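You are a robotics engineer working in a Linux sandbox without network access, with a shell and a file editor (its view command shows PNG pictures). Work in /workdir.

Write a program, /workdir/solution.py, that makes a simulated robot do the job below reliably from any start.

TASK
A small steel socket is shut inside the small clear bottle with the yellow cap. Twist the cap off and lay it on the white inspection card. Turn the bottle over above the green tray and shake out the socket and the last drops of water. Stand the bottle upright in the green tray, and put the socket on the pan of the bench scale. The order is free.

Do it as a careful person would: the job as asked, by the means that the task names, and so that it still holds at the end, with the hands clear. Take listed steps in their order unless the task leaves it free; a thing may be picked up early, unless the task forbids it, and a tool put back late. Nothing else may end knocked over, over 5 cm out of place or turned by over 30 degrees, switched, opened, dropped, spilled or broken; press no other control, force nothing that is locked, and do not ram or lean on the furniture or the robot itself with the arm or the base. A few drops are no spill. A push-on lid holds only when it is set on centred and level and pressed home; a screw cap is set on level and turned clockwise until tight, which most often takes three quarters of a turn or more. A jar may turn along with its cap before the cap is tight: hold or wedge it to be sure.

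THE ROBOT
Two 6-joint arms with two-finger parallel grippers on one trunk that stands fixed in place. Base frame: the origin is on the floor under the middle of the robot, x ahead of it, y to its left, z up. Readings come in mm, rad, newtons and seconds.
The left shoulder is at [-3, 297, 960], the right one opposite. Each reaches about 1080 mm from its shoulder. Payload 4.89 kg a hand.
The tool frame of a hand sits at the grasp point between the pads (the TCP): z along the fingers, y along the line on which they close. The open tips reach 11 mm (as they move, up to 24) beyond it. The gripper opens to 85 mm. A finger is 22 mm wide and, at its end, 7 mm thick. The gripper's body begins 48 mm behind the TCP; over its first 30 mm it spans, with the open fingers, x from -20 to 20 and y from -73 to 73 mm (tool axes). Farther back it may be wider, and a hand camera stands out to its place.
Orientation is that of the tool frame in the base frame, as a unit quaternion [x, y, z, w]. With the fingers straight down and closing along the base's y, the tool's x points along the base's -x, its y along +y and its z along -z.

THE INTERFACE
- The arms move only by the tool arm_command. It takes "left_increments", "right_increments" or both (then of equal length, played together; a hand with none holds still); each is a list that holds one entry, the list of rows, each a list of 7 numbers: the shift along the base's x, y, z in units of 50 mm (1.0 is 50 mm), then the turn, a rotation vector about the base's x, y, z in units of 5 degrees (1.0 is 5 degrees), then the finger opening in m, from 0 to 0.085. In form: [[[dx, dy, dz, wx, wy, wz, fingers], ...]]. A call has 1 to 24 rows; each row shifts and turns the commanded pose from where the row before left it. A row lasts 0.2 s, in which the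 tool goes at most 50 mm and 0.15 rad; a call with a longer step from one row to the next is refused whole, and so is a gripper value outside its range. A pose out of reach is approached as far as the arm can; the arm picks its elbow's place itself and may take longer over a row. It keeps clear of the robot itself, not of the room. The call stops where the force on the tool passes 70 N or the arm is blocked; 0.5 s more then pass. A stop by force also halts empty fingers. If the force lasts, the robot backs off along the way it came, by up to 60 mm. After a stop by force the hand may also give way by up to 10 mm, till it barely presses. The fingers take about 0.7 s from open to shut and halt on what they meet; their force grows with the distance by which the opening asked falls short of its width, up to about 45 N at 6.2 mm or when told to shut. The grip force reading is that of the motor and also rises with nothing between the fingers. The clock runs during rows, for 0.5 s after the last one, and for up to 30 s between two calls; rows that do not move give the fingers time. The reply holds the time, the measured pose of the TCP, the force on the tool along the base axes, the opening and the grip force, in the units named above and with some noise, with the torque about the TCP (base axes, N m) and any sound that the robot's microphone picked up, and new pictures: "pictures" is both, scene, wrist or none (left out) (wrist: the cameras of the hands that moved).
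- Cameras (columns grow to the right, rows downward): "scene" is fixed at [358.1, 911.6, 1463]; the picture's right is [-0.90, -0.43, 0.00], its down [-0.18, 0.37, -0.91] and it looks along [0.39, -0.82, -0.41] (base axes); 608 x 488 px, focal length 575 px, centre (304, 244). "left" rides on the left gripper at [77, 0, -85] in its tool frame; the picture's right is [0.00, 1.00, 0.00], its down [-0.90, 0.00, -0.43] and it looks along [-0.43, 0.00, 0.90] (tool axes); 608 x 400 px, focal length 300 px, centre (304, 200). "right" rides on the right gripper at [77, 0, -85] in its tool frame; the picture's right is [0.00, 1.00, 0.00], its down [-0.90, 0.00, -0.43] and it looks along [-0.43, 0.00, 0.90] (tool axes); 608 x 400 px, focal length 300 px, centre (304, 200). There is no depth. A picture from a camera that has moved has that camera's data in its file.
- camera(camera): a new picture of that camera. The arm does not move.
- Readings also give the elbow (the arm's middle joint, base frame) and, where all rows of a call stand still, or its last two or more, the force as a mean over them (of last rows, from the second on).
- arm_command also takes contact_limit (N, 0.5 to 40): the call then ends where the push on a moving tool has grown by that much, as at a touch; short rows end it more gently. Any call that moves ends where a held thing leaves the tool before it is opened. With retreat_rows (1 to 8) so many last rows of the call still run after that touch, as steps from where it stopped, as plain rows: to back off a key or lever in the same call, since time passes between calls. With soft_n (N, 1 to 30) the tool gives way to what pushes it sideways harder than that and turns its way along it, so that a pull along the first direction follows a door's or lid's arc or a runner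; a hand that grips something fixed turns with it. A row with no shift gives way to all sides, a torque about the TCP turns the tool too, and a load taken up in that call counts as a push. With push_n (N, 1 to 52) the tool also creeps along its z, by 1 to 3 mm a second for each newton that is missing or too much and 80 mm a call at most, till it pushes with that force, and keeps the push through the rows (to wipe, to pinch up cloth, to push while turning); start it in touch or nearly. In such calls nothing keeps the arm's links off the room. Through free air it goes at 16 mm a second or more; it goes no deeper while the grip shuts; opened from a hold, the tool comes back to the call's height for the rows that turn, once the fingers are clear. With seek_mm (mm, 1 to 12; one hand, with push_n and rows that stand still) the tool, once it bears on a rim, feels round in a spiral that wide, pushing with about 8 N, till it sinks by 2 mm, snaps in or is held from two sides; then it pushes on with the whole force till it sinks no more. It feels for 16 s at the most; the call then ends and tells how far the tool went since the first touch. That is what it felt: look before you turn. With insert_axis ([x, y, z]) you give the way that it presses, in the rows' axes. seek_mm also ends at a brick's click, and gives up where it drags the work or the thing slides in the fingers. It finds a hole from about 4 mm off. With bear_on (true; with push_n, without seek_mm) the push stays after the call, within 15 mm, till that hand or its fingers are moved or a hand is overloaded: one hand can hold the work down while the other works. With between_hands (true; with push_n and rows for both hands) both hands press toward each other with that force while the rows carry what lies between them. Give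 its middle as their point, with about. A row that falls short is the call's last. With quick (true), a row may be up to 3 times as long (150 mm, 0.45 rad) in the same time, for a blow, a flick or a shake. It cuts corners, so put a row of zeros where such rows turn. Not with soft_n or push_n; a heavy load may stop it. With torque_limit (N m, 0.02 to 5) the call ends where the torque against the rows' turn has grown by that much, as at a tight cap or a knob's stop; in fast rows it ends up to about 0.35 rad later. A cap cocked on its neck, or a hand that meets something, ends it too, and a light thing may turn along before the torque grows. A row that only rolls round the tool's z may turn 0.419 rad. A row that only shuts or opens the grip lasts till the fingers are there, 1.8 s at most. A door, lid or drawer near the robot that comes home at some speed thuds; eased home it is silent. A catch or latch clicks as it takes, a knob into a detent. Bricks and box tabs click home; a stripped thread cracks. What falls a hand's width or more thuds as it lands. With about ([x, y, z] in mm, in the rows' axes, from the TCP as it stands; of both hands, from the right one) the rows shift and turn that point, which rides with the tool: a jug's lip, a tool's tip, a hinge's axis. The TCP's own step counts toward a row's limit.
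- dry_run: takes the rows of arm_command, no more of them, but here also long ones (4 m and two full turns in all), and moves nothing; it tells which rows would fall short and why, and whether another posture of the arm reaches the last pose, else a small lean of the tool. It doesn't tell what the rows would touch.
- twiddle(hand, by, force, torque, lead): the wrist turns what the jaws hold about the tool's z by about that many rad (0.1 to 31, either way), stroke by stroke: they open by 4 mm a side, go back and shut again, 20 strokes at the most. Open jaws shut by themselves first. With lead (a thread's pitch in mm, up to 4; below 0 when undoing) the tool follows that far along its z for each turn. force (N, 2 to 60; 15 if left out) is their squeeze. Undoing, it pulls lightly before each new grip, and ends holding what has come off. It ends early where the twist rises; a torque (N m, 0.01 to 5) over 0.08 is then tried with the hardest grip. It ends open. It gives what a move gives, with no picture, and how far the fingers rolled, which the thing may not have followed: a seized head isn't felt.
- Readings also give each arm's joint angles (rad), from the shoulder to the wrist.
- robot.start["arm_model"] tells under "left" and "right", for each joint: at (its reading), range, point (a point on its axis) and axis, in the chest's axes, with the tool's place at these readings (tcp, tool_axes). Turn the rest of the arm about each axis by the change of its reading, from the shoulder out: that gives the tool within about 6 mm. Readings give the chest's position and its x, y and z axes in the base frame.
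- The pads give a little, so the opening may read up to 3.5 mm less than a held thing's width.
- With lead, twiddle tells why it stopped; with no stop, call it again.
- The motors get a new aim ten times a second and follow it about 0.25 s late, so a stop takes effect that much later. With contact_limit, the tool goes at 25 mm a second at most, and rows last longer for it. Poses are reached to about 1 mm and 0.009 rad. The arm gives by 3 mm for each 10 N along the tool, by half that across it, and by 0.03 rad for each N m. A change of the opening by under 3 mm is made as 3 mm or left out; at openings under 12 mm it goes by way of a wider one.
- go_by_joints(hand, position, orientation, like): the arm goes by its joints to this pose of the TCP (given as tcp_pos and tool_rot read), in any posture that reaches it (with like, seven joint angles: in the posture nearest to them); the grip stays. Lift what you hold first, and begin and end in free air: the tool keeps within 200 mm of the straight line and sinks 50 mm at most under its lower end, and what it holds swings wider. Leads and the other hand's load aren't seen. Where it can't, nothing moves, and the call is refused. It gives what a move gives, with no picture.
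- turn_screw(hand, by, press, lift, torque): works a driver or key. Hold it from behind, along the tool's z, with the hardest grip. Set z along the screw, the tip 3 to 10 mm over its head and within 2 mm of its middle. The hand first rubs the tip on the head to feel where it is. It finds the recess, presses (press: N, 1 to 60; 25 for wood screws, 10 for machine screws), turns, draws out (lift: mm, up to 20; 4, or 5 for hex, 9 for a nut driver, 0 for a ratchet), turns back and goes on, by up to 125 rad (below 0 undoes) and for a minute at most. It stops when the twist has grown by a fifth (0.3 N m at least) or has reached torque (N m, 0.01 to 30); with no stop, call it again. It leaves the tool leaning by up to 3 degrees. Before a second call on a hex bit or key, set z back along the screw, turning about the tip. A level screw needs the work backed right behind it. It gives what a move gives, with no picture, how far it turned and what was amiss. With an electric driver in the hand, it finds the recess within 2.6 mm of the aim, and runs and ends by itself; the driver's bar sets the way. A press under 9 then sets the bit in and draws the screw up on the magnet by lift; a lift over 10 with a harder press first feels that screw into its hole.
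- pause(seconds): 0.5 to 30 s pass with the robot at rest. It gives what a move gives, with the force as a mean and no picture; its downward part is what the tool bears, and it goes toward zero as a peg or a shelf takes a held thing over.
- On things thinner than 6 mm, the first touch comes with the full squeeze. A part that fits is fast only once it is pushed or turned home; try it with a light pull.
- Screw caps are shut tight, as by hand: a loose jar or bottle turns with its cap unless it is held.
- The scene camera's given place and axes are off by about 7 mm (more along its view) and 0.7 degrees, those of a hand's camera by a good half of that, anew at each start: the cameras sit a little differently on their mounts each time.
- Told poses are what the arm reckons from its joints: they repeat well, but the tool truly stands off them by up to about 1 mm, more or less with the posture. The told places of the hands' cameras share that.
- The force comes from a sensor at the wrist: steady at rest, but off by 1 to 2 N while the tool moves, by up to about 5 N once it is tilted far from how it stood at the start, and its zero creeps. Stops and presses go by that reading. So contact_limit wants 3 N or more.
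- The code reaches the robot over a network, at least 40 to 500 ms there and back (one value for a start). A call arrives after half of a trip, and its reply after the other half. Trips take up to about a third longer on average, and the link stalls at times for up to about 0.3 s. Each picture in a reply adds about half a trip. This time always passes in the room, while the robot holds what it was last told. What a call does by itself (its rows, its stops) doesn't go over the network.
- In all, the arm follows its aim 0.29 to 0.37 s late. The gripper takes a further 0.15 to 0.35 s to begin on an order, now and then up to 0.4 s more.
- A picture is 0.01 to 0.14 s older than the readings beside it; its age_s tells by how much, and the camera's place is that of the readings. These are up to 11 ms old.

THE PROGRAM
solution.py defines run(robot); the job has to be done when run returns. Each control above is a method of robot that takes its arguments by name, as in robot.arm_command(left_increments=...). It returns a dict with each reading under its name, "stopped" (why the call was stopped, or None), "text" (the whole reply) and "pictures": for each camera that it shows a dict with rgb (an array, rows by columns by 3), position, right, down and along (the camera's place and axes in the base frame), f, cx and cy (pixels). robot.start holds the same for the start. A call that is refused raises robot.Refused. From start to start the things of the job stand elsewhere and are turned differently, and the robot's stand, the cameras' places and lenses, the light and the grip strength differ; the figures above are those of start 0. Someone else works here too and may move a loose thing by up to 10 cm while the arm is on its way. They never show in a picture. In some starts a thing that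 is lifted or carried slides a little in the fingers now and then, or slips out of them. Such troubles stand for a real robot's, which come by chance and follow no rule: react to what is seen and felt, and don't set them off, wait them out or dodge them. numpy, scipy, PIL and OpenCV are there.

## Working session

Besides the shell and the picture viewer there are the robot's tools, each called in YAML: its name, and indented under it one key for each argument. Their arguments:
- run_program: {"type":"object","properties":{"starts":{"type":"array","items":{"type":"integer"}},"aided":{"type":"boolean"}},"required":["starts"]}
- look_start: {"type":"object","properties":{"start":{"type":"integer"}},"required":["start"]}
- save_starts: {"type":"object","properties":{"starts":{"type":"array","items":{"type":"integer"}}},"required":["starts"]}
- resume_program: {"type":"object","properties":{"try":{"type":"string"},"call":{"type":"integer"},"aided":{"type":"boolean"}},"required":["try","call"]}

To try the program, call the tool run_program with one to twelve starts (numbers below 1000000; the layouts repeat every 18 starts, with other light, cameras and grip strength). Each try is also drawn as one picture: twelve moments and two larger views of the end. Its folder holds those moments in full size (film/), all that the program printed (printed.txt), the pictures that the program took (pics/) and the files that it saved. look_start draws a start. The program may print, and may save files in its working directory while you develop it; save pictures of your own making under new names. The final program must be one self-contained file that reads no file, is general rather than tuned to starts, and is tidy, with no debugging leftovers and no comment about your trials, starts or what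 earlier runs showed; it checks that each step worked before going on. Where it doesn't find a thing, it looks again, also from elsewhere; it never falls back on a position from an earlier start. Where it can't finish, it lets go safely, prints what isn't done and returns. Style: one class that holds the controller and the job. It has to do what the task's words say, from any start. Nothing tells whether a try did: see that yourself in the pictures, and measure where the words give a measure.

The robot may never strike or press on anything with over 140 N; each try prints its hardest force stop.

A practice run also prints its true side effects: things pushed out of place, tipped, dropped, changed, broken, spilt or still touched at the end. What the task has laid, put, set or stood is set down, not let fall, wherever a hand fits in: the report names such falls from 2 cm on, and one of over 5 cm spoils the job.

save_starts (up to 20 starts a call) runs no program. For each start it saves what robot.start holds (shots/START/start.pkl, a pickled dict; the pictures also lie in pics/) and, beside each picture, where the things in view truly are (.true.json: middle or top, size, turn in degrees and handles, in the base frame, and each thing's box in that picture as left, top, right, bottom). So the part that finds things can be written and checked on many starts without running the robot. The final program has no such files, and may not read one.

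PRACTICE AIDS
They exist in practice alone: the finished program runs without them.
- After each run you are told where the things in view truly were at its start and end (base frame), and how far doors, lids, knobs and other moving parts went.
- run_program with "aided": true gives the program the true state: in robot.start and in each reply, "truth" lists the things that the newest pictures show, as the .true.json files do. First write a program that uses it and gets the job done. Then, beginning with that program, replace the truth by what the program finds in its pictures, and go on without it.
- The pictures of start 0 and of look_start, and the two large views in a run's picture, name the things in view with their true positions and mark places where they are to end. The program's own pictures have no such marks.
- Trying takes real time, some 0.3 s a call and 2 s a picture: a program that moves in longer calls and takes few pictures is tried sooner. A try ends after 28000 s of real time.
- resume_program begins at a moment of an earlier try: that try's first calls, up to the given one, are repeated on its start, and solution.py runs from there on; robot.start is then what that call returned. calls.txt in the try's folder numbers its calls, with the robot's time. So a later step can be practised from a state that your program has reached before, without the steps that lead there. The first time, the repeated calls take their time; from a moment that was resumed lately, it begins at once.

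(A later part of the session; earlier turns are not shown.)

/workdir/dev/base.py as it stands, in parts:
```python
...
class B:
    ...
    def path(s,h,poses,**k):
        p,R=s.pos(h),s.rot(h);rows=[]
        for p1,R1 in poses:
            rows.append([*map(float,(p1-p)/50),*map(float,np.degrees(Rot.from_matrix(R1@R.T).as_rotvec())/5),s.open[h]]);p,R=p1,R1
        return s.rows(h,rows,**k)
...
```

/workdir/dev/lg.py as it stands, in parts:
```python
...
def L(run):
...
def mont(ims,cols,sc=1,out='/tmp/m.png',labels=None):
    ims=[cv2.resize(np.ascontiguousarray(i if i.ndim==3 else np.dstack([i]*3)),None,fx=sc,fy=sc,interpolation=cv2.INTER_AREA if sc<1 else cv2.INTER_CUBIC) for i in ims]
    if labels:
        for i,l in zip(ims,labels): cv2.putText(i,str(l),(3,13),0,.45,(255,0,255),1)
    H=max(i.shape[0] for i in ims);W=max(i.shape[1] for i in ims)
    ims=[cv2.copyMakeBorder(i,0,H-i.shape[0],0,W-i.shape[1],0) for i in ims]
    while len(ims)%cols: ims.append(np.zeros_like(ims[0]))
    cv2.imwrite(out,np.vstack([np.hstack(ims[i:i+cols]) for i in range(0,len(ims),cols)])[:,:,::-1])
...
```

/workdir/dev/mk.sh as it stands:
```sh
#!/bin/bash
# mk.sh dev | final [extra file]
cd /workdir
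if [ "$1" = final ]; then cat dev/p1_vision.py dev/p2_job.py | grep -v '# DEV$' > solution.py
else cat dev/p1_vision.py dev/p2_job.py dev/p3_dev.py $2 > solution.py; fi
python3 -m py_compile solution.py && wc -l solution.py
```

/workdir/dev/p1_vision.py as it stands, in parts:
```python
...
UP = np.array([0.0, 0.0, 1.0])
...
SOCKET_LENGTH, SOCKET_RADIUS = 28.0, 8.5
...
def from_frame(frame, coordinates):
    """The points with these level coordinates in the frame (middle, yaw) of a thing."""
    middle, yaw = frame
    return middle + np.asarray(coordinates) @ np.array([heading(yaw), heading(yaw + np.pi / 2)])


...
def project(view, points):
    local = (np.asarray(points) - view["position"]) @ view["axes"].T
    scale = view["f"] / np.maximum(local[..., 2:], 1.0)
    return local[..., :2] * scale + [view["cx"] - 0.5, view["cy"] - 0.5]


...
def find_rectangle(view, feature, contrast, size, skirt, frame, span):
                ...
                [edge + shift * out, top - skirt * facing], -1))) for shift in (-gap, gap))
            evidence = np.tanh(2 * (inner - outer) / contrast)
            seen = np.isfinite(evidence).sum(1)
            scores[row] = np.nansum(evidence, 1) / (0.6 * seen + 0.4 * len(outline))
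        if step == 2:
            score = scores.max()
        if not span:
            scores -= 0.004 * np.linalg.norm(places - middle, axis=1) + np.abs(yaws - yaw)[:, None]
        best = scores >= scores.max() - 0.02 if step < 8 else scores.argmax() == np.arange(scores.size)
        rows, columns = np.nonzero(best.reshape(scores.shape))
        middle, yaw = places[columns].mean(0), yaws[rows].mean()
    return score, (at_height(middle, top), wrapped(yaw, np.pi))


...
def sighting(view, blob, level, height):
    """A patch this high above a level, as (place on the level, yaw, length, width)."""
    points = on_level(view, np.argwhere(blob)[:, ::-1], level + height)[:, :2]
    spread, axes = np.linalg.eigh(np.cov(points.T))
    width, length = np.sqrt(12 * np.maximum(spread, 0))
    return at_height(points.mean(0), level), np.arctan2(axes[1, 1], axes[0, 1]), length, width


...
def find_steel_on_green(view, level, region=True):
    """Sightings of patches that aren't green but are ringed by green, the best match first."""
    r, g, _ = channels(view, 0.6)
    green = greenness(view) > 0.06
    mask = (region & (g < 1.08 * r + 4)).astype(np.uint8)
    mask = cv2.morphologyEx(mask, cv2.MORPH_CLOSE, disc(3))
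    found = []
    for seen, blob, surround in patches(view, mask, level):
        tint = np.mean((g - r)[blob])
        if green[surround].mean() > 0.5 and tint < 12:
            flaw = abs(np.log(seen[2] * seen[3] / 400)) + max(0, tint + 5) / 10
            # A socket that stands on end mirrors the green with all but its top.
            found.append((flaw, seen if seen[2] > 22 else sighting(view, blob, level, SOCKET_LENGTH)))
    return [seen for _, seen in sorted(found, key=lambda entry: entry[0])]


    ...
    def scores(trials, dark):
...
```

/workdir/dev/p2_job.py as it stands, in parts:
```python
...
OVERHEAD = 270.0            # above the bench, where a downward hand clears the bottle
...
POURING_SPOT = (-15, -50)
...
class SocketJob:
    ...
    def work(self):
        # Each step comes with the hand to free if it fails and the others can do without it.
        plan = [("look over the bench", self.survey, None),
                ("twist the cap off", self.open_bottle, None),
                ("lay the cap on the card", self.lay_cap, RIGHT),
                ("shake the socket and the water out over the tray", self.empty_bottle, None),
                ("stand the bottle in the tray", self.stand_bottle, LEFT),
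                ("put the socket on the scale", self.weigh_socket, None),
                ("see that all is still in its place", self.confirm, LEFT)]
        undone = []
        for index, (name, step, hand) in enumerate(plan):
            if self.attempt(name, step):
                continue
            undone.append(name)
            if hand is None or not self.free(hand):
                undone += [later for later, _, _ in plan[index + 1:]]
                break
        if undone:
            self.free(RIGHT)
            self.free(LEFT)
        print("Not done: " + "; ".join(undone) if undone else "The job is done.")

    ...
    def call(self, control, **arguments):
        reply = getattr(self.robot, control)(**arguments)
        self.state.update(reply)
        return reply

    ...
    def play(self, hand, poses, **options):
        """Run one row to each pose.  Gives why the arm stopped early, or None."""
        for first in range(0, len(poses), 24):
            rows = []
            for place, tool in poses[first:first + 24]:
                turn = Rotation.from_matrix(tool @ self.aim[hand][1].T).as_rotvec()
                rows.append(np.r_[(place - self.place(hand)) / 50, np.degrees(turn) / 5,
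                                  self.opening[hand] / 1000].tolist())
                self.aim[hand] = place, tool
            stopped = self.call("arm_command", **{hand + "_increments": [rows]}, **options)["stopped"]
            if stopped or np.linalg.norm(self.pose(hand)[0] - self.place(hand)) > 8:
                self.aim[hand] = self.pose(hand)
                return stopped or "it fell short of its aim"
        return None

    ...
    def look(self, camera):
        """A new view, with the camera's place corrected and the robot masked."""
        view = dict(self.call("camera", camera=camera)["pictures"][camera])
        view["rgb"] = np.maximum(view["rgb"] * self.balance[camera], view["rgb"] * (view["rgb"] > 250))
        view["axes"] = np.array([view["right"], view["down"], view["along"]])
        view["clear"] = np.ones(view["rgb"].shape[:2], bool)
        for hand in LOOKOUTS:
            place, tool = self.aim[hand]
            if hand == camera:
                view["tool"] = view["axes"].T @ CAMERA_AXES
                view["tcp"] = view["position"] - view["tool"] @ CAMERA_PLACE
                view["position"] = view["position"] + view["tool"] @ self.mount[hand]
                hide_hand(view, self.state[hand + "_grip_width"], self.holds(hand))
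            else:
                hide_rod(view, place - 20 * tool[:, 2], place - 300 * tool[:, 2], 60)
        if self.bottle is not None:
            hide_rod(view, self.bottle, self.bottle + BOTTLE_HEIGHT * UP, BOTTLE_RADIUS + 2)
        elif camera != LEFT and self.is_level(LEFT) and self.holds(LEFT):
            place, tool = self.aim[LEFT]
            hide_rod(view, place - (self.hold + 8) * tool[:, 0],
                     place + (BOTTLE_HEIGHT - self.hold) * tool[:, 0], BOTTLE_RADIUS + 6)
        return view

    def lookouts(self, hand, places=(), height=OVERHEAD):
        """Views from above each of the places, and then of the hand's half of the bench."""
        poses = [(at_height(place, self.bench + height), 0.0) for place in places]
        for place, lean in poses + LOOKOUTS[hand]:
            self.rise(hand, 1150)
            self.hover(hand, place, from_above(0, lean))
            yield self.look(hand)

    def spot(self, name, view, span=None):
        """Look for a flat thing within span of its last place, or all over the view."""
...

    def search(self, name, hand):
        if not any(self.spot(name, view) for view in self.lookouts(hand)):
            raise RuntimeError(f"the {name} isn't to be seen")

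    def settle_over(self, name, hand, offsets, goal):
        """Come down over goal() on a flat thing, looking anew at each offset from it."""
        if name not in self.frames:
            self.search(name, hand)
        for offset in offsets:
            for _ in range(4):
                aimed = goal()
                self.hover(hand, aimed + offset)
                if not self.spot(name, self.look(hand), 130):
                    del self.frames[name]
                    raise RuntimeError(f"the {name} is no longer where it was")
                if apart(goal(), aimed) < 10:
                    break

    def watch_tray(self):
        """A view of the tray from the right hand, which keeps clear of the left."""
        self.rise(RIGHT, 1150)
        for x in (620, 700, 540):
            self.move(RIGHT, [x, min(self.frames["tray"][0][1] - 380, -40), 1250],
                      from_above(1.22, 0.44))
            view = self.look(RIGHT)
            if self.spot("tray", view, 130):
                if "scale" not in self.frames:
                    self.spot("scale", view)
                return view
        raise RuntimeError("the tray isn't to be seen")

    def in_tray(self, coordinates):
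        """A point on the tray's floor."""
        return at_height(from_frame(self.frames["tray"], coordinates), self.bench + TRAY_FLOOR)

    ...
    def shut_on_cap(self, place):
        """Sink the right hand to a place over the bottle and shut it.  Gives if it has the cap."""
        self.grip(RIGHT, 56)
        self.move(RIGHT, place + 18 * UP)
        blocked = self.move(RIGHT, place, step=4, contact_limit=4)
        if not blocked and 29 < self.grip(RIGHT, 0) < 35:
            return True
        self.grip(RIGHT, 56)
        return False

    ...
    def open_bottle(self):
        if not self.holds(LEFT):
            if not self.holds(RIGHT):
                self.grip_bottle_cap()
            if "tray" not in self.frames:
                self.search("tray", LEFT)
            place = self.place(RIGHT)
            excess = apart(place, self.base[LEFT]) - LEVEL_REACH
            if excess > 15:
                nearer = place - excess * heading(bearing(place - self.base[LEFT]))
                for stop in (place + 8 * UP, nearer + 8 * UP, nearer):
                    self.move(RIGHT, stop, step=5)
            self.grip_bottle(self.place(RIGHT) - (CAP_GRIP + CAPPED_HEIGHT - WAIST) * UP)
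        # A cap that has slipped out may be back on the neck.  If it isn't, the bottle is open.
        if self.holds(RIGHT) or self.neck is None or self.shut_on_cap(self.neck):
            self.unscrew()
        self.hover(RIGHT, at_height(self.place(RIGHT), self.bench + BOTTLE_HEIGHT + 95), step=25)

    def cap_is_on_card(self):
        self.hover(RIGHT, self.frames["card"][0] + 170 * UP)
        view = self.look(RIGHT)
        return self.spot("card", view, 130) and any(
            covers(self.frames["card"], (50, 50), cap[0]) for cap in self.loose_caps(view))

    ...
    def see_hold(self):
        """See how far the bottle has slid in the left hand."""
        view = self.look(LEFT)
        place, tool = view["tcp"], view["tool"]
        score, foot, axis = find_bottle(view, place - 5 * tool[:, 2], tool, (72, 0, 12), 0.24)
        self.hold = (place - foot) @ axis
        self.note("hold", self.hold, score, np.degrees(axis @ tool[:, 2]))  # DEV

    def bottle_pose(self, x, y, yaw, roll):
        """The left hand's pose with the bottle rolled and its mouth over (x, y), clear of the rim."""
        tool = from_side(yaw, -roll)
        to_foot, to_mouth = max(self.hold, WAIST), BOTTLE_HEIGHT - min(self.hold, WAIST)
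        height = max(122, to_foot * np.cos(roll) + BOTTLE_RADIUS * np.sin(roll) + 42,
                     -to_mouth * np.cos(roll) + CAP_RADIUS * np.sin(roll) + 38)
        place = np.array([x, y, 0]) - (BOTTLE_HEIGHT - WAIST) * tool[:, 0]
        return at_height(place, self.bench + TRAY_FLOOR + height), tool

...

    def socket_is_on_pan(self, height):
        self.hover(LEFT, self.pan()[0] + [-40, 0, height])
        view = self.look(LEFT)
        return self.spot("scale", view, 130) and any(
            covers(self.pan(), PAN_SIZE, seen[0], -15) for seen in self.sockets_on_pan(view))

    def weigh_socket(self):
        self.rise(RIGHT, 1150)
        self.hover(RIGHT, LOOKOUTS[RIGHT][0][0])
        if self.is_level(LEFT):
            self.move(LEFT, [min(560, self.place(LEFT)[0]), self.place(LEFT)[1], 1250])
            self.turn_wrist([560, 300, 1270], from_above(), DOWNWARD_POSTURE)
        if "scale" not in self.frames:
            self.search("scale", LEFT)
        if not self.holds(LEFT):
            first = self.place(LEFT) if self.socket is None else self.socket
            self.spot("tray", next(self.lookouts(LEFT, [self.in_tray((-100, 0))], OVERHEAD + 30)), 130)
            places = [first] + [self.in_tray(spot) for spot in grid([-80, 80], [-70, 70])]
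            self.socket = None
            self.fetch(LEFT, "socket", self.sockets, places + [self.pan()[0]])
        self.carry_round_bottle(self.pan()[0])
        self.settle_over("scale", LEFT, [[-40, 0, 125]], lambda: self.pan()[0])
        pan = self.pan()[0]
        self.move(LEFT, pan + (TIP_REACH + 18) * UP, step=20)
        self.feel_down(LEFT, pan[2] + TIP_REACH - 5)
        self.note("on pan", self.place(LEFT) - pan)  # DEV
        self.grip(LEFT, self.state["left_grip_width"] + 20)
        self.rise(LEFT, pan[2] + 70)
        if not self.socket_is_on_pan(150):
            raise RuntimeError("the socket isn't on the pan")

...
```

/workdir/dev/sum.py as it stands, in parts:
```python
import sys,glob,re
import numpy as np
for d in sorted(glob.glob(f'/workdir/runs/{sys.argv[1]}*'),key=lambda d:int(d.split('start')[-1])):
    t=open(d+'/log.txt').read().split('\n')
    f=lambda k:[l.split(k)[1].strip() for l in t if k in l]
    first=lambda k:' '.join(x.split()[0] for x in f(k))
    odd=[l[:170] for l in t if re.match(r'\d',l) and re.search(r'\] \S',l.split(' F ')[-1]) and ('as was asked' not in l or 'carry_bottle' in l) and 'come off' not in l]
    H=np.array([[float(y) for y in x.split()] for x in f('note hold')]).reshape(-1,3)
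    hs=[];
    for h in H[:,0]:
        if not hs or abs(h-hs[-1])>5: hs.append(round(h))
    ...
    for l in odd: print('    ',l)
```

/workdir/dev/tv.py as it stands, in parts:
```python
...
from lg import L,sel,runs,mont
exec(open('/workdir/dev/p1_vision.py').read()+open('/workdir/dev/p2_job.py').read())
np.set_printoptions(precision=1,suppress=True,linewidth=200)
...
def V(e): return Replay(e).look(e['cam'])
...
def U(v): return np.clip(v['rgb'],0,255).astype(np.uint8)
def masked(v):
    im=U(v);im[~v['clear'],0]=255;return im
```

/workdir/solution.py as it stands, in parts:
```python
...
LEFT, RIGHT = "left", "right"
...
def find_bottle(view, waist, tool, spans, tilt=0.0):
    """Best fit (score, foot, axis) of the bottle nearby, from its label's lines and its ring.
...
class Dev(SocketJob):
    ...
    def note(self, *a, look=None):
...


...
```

```bash
cd /workdir; python3 dev/sum.py 028 | grep -v "^     scale" | cut -c1-230; cat > /tmp/a.py <<'E'
import sys;sys.path.insert(0,'/workdir/dev')
from tv import *
ims=[];lb=[]
for i,e in enumerate(L('028_start52')):
    if e['tag'].startswith('watch_tray') or e['tag'].startswith('lookouts/weigh'):
        ims.append(masked(V(e))[60:300,120:480] if e['cam']=='right' else U(V(e))[60:300,120:480]);lb.append(i)
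mont(ims,4,1.25,labels=lb)
E
python3 /tmp/a.py
```

```text
028_start50 bench 880.3 hold [107, 113, 105] minsc 0.43 stood ['[ -1.7   3.3 101.7] 1.0'] standing 1.21 0.61 tips ['[0. 0. 0.] 37.0 -1.0'] pan ['[-0.8  0.7 24.5]']
028_start51 bench 880.8 hold [107, 112] minsc 0.59 stood ['[ -3.7   3.8 109.2] 1.0'] standing 1.08 0.63 tips ['[0. 0. 0.] 37.0 -1.0'] pan ['[-0.3  0.4 26.9]']
028_start52 bench 880.8 hold [108] minsc 0.57 stood ['[  1.1  -1.5 104.9] 1.0'] standing 1.4 0.61 tips ['[0. 0. 0.] 37.0 -1.0'] pan ['[ 0.5  2.1 25.6]']
028_start53 bench 880.7 hold [108] minsc 0.55 stood ['[  2.5  -1.5 105.3] 1.0'] standing 1.22 0.63 tips ['[0. 0. 0.] 37.0 -1.0'] pan ['[-0.3 -0.  26.3]']
028_start54 bench 879.2 hold [108] minsc 0.58 stood ['[ -0.7   0.6 106.4] 1.0'] standing 1.25 0.66 tips ['[0. 0. 0.] 37.0 -1.0'] pan ['[-1.1  0.1 24.2]']
028_start55 bench 881.5 hold [108, 100, 108] minsc 0.49 stood ['[  2.6  -0.9 100.1] 1.0'] standing 1.18 0.59 tips ['[0. 0. 0.] 37.0 -1.0'] pan ['[-0.4  0.5 26.1]']
028_start56 bench 881.3 hold [108] minsc 0.62 stood ['[ -4.8  -0.7 104.8] 1.0'] standing 1.18 0.64 tips ['[0. 0. 0.] 37.0 -1.0'] pan ['[-0.4 -0.6 27.5]']
028_start57 bench 880.3 hold [106] minsc 0.64 stood ['[ -2.8   1.3 104.1] 1.0'] standing 1.15 0.62 tips ['[0. 0. 0.] 37.0 -1.0'] pan ['[ 1.1 -0.3 26.2]']
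028_start58 bench 879.9 hold [107] minsc 0.62 stood ['[  2.3   2.6 105.5] 1.0'] standing 1.25 0.57 tips ['[0. 0. 0.] 37.0 -1.0', '[0. 0. 0.] 37.0 -1.0'] pan ['[ 0.  -0.2 27.2]']
     189 348.6 hover/carry_round_bottle left [743.5  68.6 955.7] w 0.0 F [-0.3, -0.4, 0.2] stopped in row 10 (left hand): the held thing left the tool; the commanded pose is n
028_start59 bench 880.3 hold [106] minsc 0.76 stood ['[ -3.3   0.2 104.3] 1.0'] standing 1.15 0.69 tips ['[0. 0. 0.] 37.0 -1.0'] pan ['[-0.2 -1.  27.1]']
028_start60 bench 880.5 hold [106, 98] minsc 0.54 stood ['[-2.8  4.1 99. ] 1.0'] standing 1.18 0.57 tips ['[0. 0. 0.] 37.0 -1.0'] pan ['[-0.4  0.3 27.2]']
028_start61 bench 880.1 hold [106, 113, 122] minsc 0.65 stood ['[ -0.2   0.1 121.8] 1.0'] standing 1.16 0.74 tips ['[0. 0. 0.] 37.0 -1.0'] pan ['[ 0.7  0.2 26.6]']
```

View /tmp/m.png

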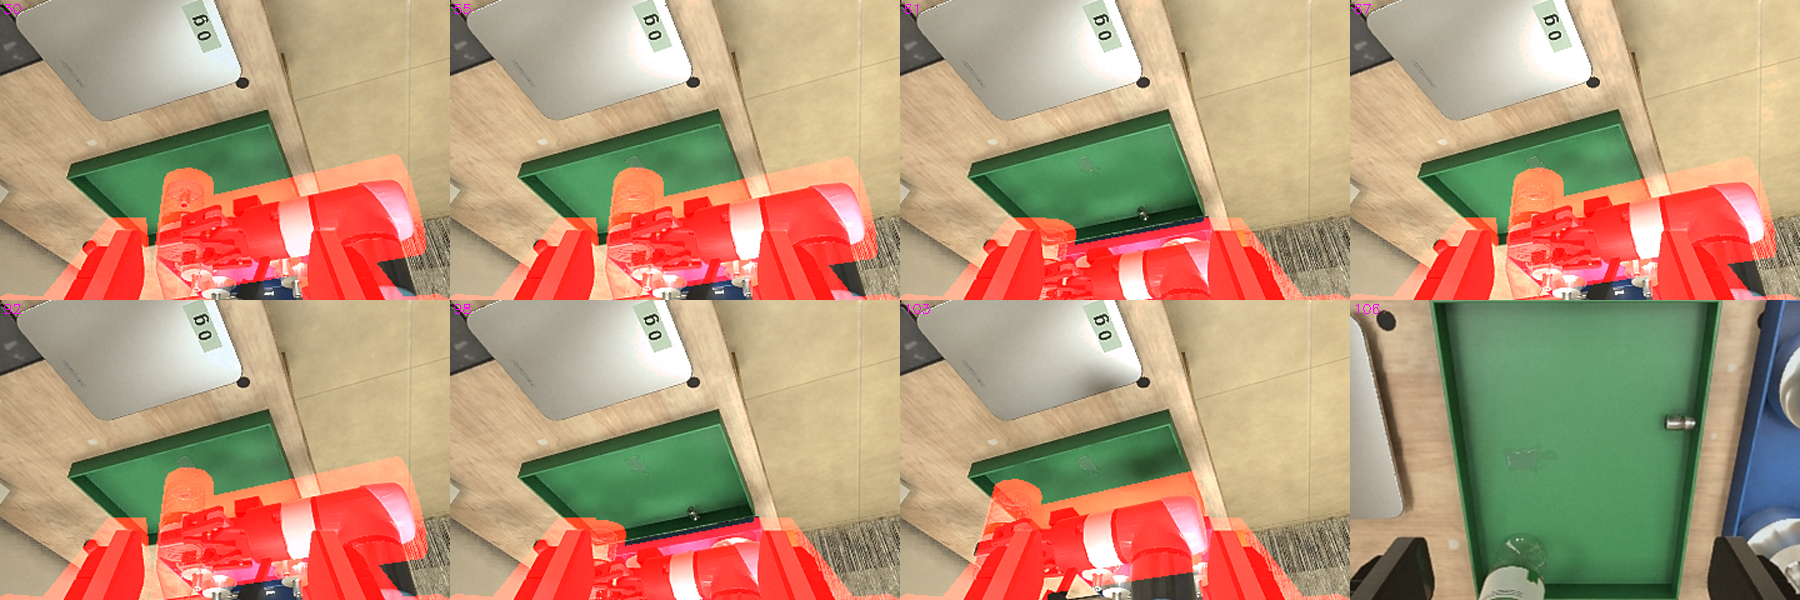

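View /workdir/runs/028_start56/film.png

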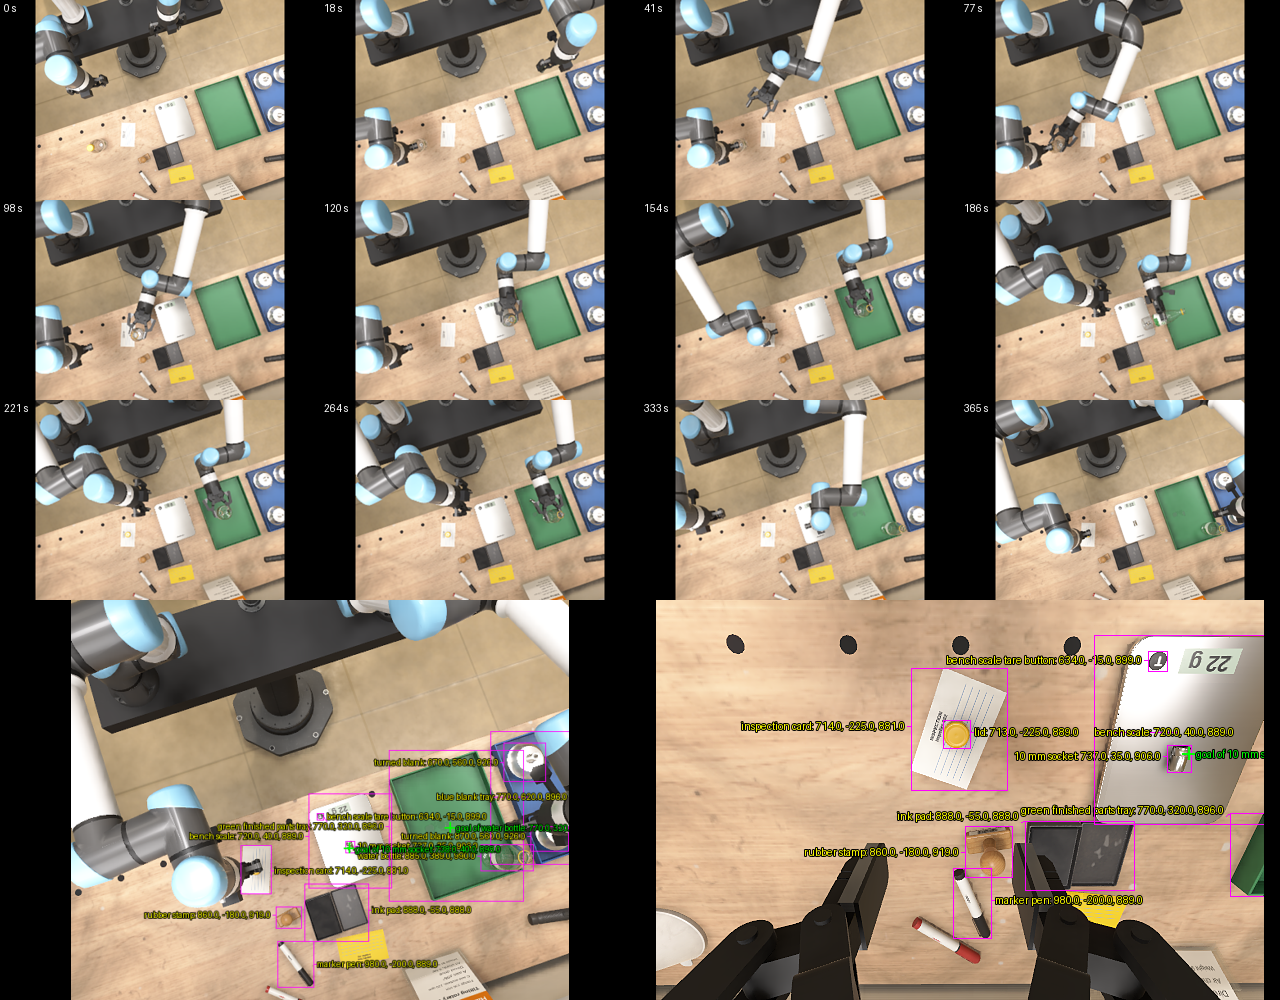

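```bash
cd /workdir && ls dev; cat > /tmp/a.py <<'E'
import sys;sys.path.insert(0,'/workdir/dev')
from tv import *
l=L('025_start29');print([t for t in l[12]['truth'] if t['name']=='water bottle'],[t for t in l[-2]['truth']+l[-1]['truth'] if t['name']=='water bottle'])
ims=[];lb=[]
for r in ('028_start52','028_start59','028_start57','028_start54'):
    l=L(r)
    e=[e for e in l if e['tag'].startswith('watch_tray')][0];ims.append(cv2.resize(U(V(e))[180:260,230:310],(320,320),interpolation=cv2.INTER_CUBIC));lb.append(r[-2:]+' before')
    e=[e for e in l if e['tag'].startswith('check_bottle/stand')][0];v=V(e);p=project(v,e['bottle']+15*UP).astype(int);im=cv2.copyMakeBorder(U(v),60,60,60,60,0)
    ims.append(cv2.resize(im[p[1]:p[1]+120,p[0]:p[0]+120],(320,320),interpolation=cv2.INTER_CUBIC));lb.append('after')
    e=[e for e in l if e['tag'].startswith('lookouts/weigh')][0];v=V(e);p=project(v,from_frame(e['frames']['tray'],POURING_SPOT)-28*UP).astype(int);im=cv2.copyMakeBorder(U(v),60,60,60,60,0)
    ims.append(cv2.resize(im[p[1]:p[1]+120,p[0]:p[0]+120],(320,320),interpolation=cv2.INTER_CUBIC));lb.append('puddle')
mont(ims,6,1,labels=lb)
E
python3 /tmp/a.py
```

```text
base.py
e1.py
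e2.py
e3.py
e4.py
e5.py
e6.py
e7.py
e8.py
fitfinger.py
fitfinger2.py
kin.py
lg.py
lint.py
mk.sh
mkres.py
mkset.py
mont.py
p1_old.py
p1_vision.py
p2_job.py
p2_old.py
p3_dev.py
rect.py
reg.py
sum.py
surv.pkl
t1.py
t10.py
t2.py
t3.py
t4.py
t5.py
t6.py
t7.py
t8.py
t9.py
tools_dump.py
tv.py
v1.py
x1.py
x2.py
x3.py
x4.py
x5.py
[{'name': 'water bottle', 'centre': [748.0, -255.0, 1040.0], 'size': [64.0, 64.0, 213.0], 'yaw': 10.0, 'tilt': 1, 'foot_top_z': [933.0, 1147.0]}] [{'name': 'water bottle', 'centre': [909.0, 257.0, 990.0], 'size': [64.0, 64.0, 213.0], 'yaw': 58.0, 'tilt': 0, 'foot_top_z': [884.0, 1097.0]}, {'name': 'water bottle', 'centre': [909.0, 257.0, 990.0], 'size': [64.0, 64.0, 213.0], 'yaw': 58.0, 'tilt': 0, 'foot_top_z': [884.0, 1097.0]}]
```

View /tmp/m.png

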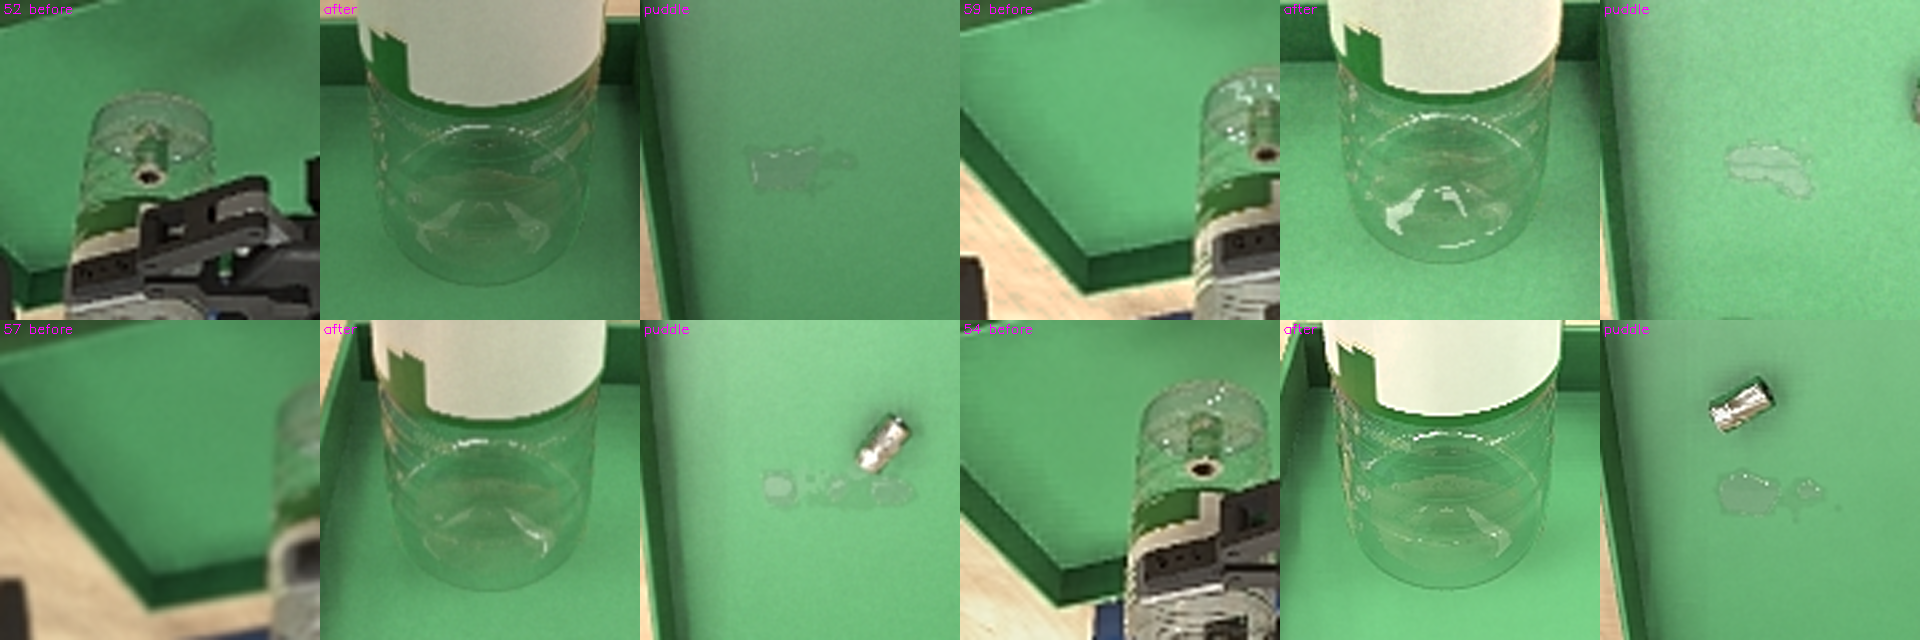

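```bash
cd /workdir && python3 - <<'E'
p='/workdir/dev/p2_job.py';s=open(p).read()
def rep(a,b):
    global s
    assert s.count(a)==1,(s.count(a),a);s=s.replace(a,b)
rep('''    def search(self, name, hand):
        if not any(self.spot(name, view) for view in self.lookouts(hand)):
            raise''','''    def search(self, name, hand):
        """Look all over the bench for a flat thing, unless its place is known."""
        if name not in self.frames and not any(
                self.spot(name, view) for view in self.lookouts(hand)):
            raise''')
rep('''        if name not in self.frames:
            self.search(name, hand)
''','''        self.search(name, hand)
''')
rep('''            if "tray" not in self.frames:
                self.search("tray", LEFT)
''','''            self.search("tray", LEFT)
''')
rep('''        if "scale" not in self.frames:
            self.search("scale", LEFT)
''','''        self.search("scale", LEFT)
''')
rep('''    def cap_is_on_card(self):
''','''    def cap_is_on_card(self):
        self.search("card", RIGHT)
''')
rep('''    def socket_is_on_pan(self, height):
''','''    def socket_is_on_pan(self, height):
        self.search("scale", LEFT)
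''')
rep('''        score, foot, axis = find_bottle(view, place - 5''','''        _, foot, axis = find_bottle(view, place - 5''')
rep('self.note("hold", self.hold, score,','self.note("hold", self.hold, _,')
rep('"""Sink the right hand to a place over the bottle and shut it.  Gives if it has the cap."""','"""Shut the right hand at a place over the bottle.  Gives whether it has the cap."""')
rep("        # Each step comes with the hand to free if it fails and the others can do without it.\n","        # Where the rest can go on without a step, the hand to free after it fails is named.\n")
open(p,'w').write(s)
E
dev/mk.sh final; python3 dev/lint.py; awk 'length>100{print FILENAME": "FNR": "length}' solution.py; grep -n "note\|DEV\|pickle\|open(" solution.py
```

```text
1099 solution.py
unused local find_dark_on_green green
unused local __init__ chest
unused local draw_out along
unused local draw_out start
unused local sockets between
undefined set()
unused {'run'}
unknown attrs set() unused {'work', '__init__'}
long lines []
solution.py: 289: 103
solution.py: 337: 102
solution.py: 528: 102
solution.py: 609: 103
solution.py: 928: 102
solution.py: 1071: 103
```

```bash
cd /workdir && for n in 289 337 528 609 928 1071; do sed -n "${n}p" solution.py; done; python3 - <<'E'
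def edit(p,pairs):
    s=open(p).read()
    for a,b in pairs:
        assert s.count(a)==1,(s.count(a),a);s=s.replace(a,b)
    open(p,'w').write(s)
edit('/workdir/dev/p1_vision.py',[
('''        best = scores >= scores.max() - 0.02 if step < 8 else scores.argmax() == np.arange(scores.size)
        rows, columns = np.nonzero(best.reshape(scores.shape))
''','''        if step < 8:
            rows, columns = np.nonzero(scores >= scores.max() - 0.02)
        else:
            rows, columns = np.unravel_index([scores.argmax()], scores.shape)
'''),
('''            found.append((flaw, seen if seen[2] > 22 else sighting(view, blob, level, SOCKET_LENGTH)))
''','''            if seen[2] <= 22:
                seen = sighting(view, blob, level, SOCKET_LENGTH)
            found.append((flaw, seen))
''')])
edit('/workdir/dev/p2_job.py',[
('''            stopped = self.call("arm_command", **{hand + "_increments": [rows]}, **options)["stopped"]
''','''            reply = self.call("arm_command", **{hand + "_increments": [rows]}, **options)
            stopped = reply["stopped"]
'''),
('''        view["rgb"] = np.maximum(view["rgb"] * self.balance[camera], view["rgb"] * (view["rgb"] > 250))
''','''        rgb = view["rgb"]
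        view["rgb"] = np.maximum(rgb * self.balance[camera], rgb * (rgb > 250))
'''),
('''"""The left hand's pose with the bottle rolled and its mouth over (x, y), clear of the rim."""''','''"""The left hand's pose for the bottle, rolled, mouth over (x, y) and clear of the rim."""'''),
('''            self.spot("tray", next(self.lookouts(LEFT, [self.in_tray((-100, 0))], OVERHEAD + 30)), 130)
''','''            view = next(self.lookouts(LEFT, [self.in_tray((-100, 0))], OVERHEAD + 30))
            self.spot("tray", view, 130)
''')])
E
dev/mk.sh final; awk 'length>100{print FILENAME": "FNR": "length}' solution.py; cp solution.py dev/final_a.py
```

```text
        best = scores >= scores.max() - 0.02 if step < 8 else scores.argmax() == np.arange(scores.size)
            found.append((flaw, seen if seen[2] > 22 else sighting(view, blob, level, SOCKET_LENGTH)))
            stopped = self.call("arm_command", **{hand + "_increments": [rows]}, **options)["stopped"]
        view["rgb"] = np.maximum(view["rgb"] * self.balance[camera], view["rgb"] * (view["rgb"] > 250))
        """The left hand's pose with the bottle rolled and its mouth over (x, y), clear of the rim."""
            self.spot("tray", next(self.lookouts(LEFT, [self.in_tray((-100, 0))], OVERHEAD + 30)), 130)
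1106 solution.py
```

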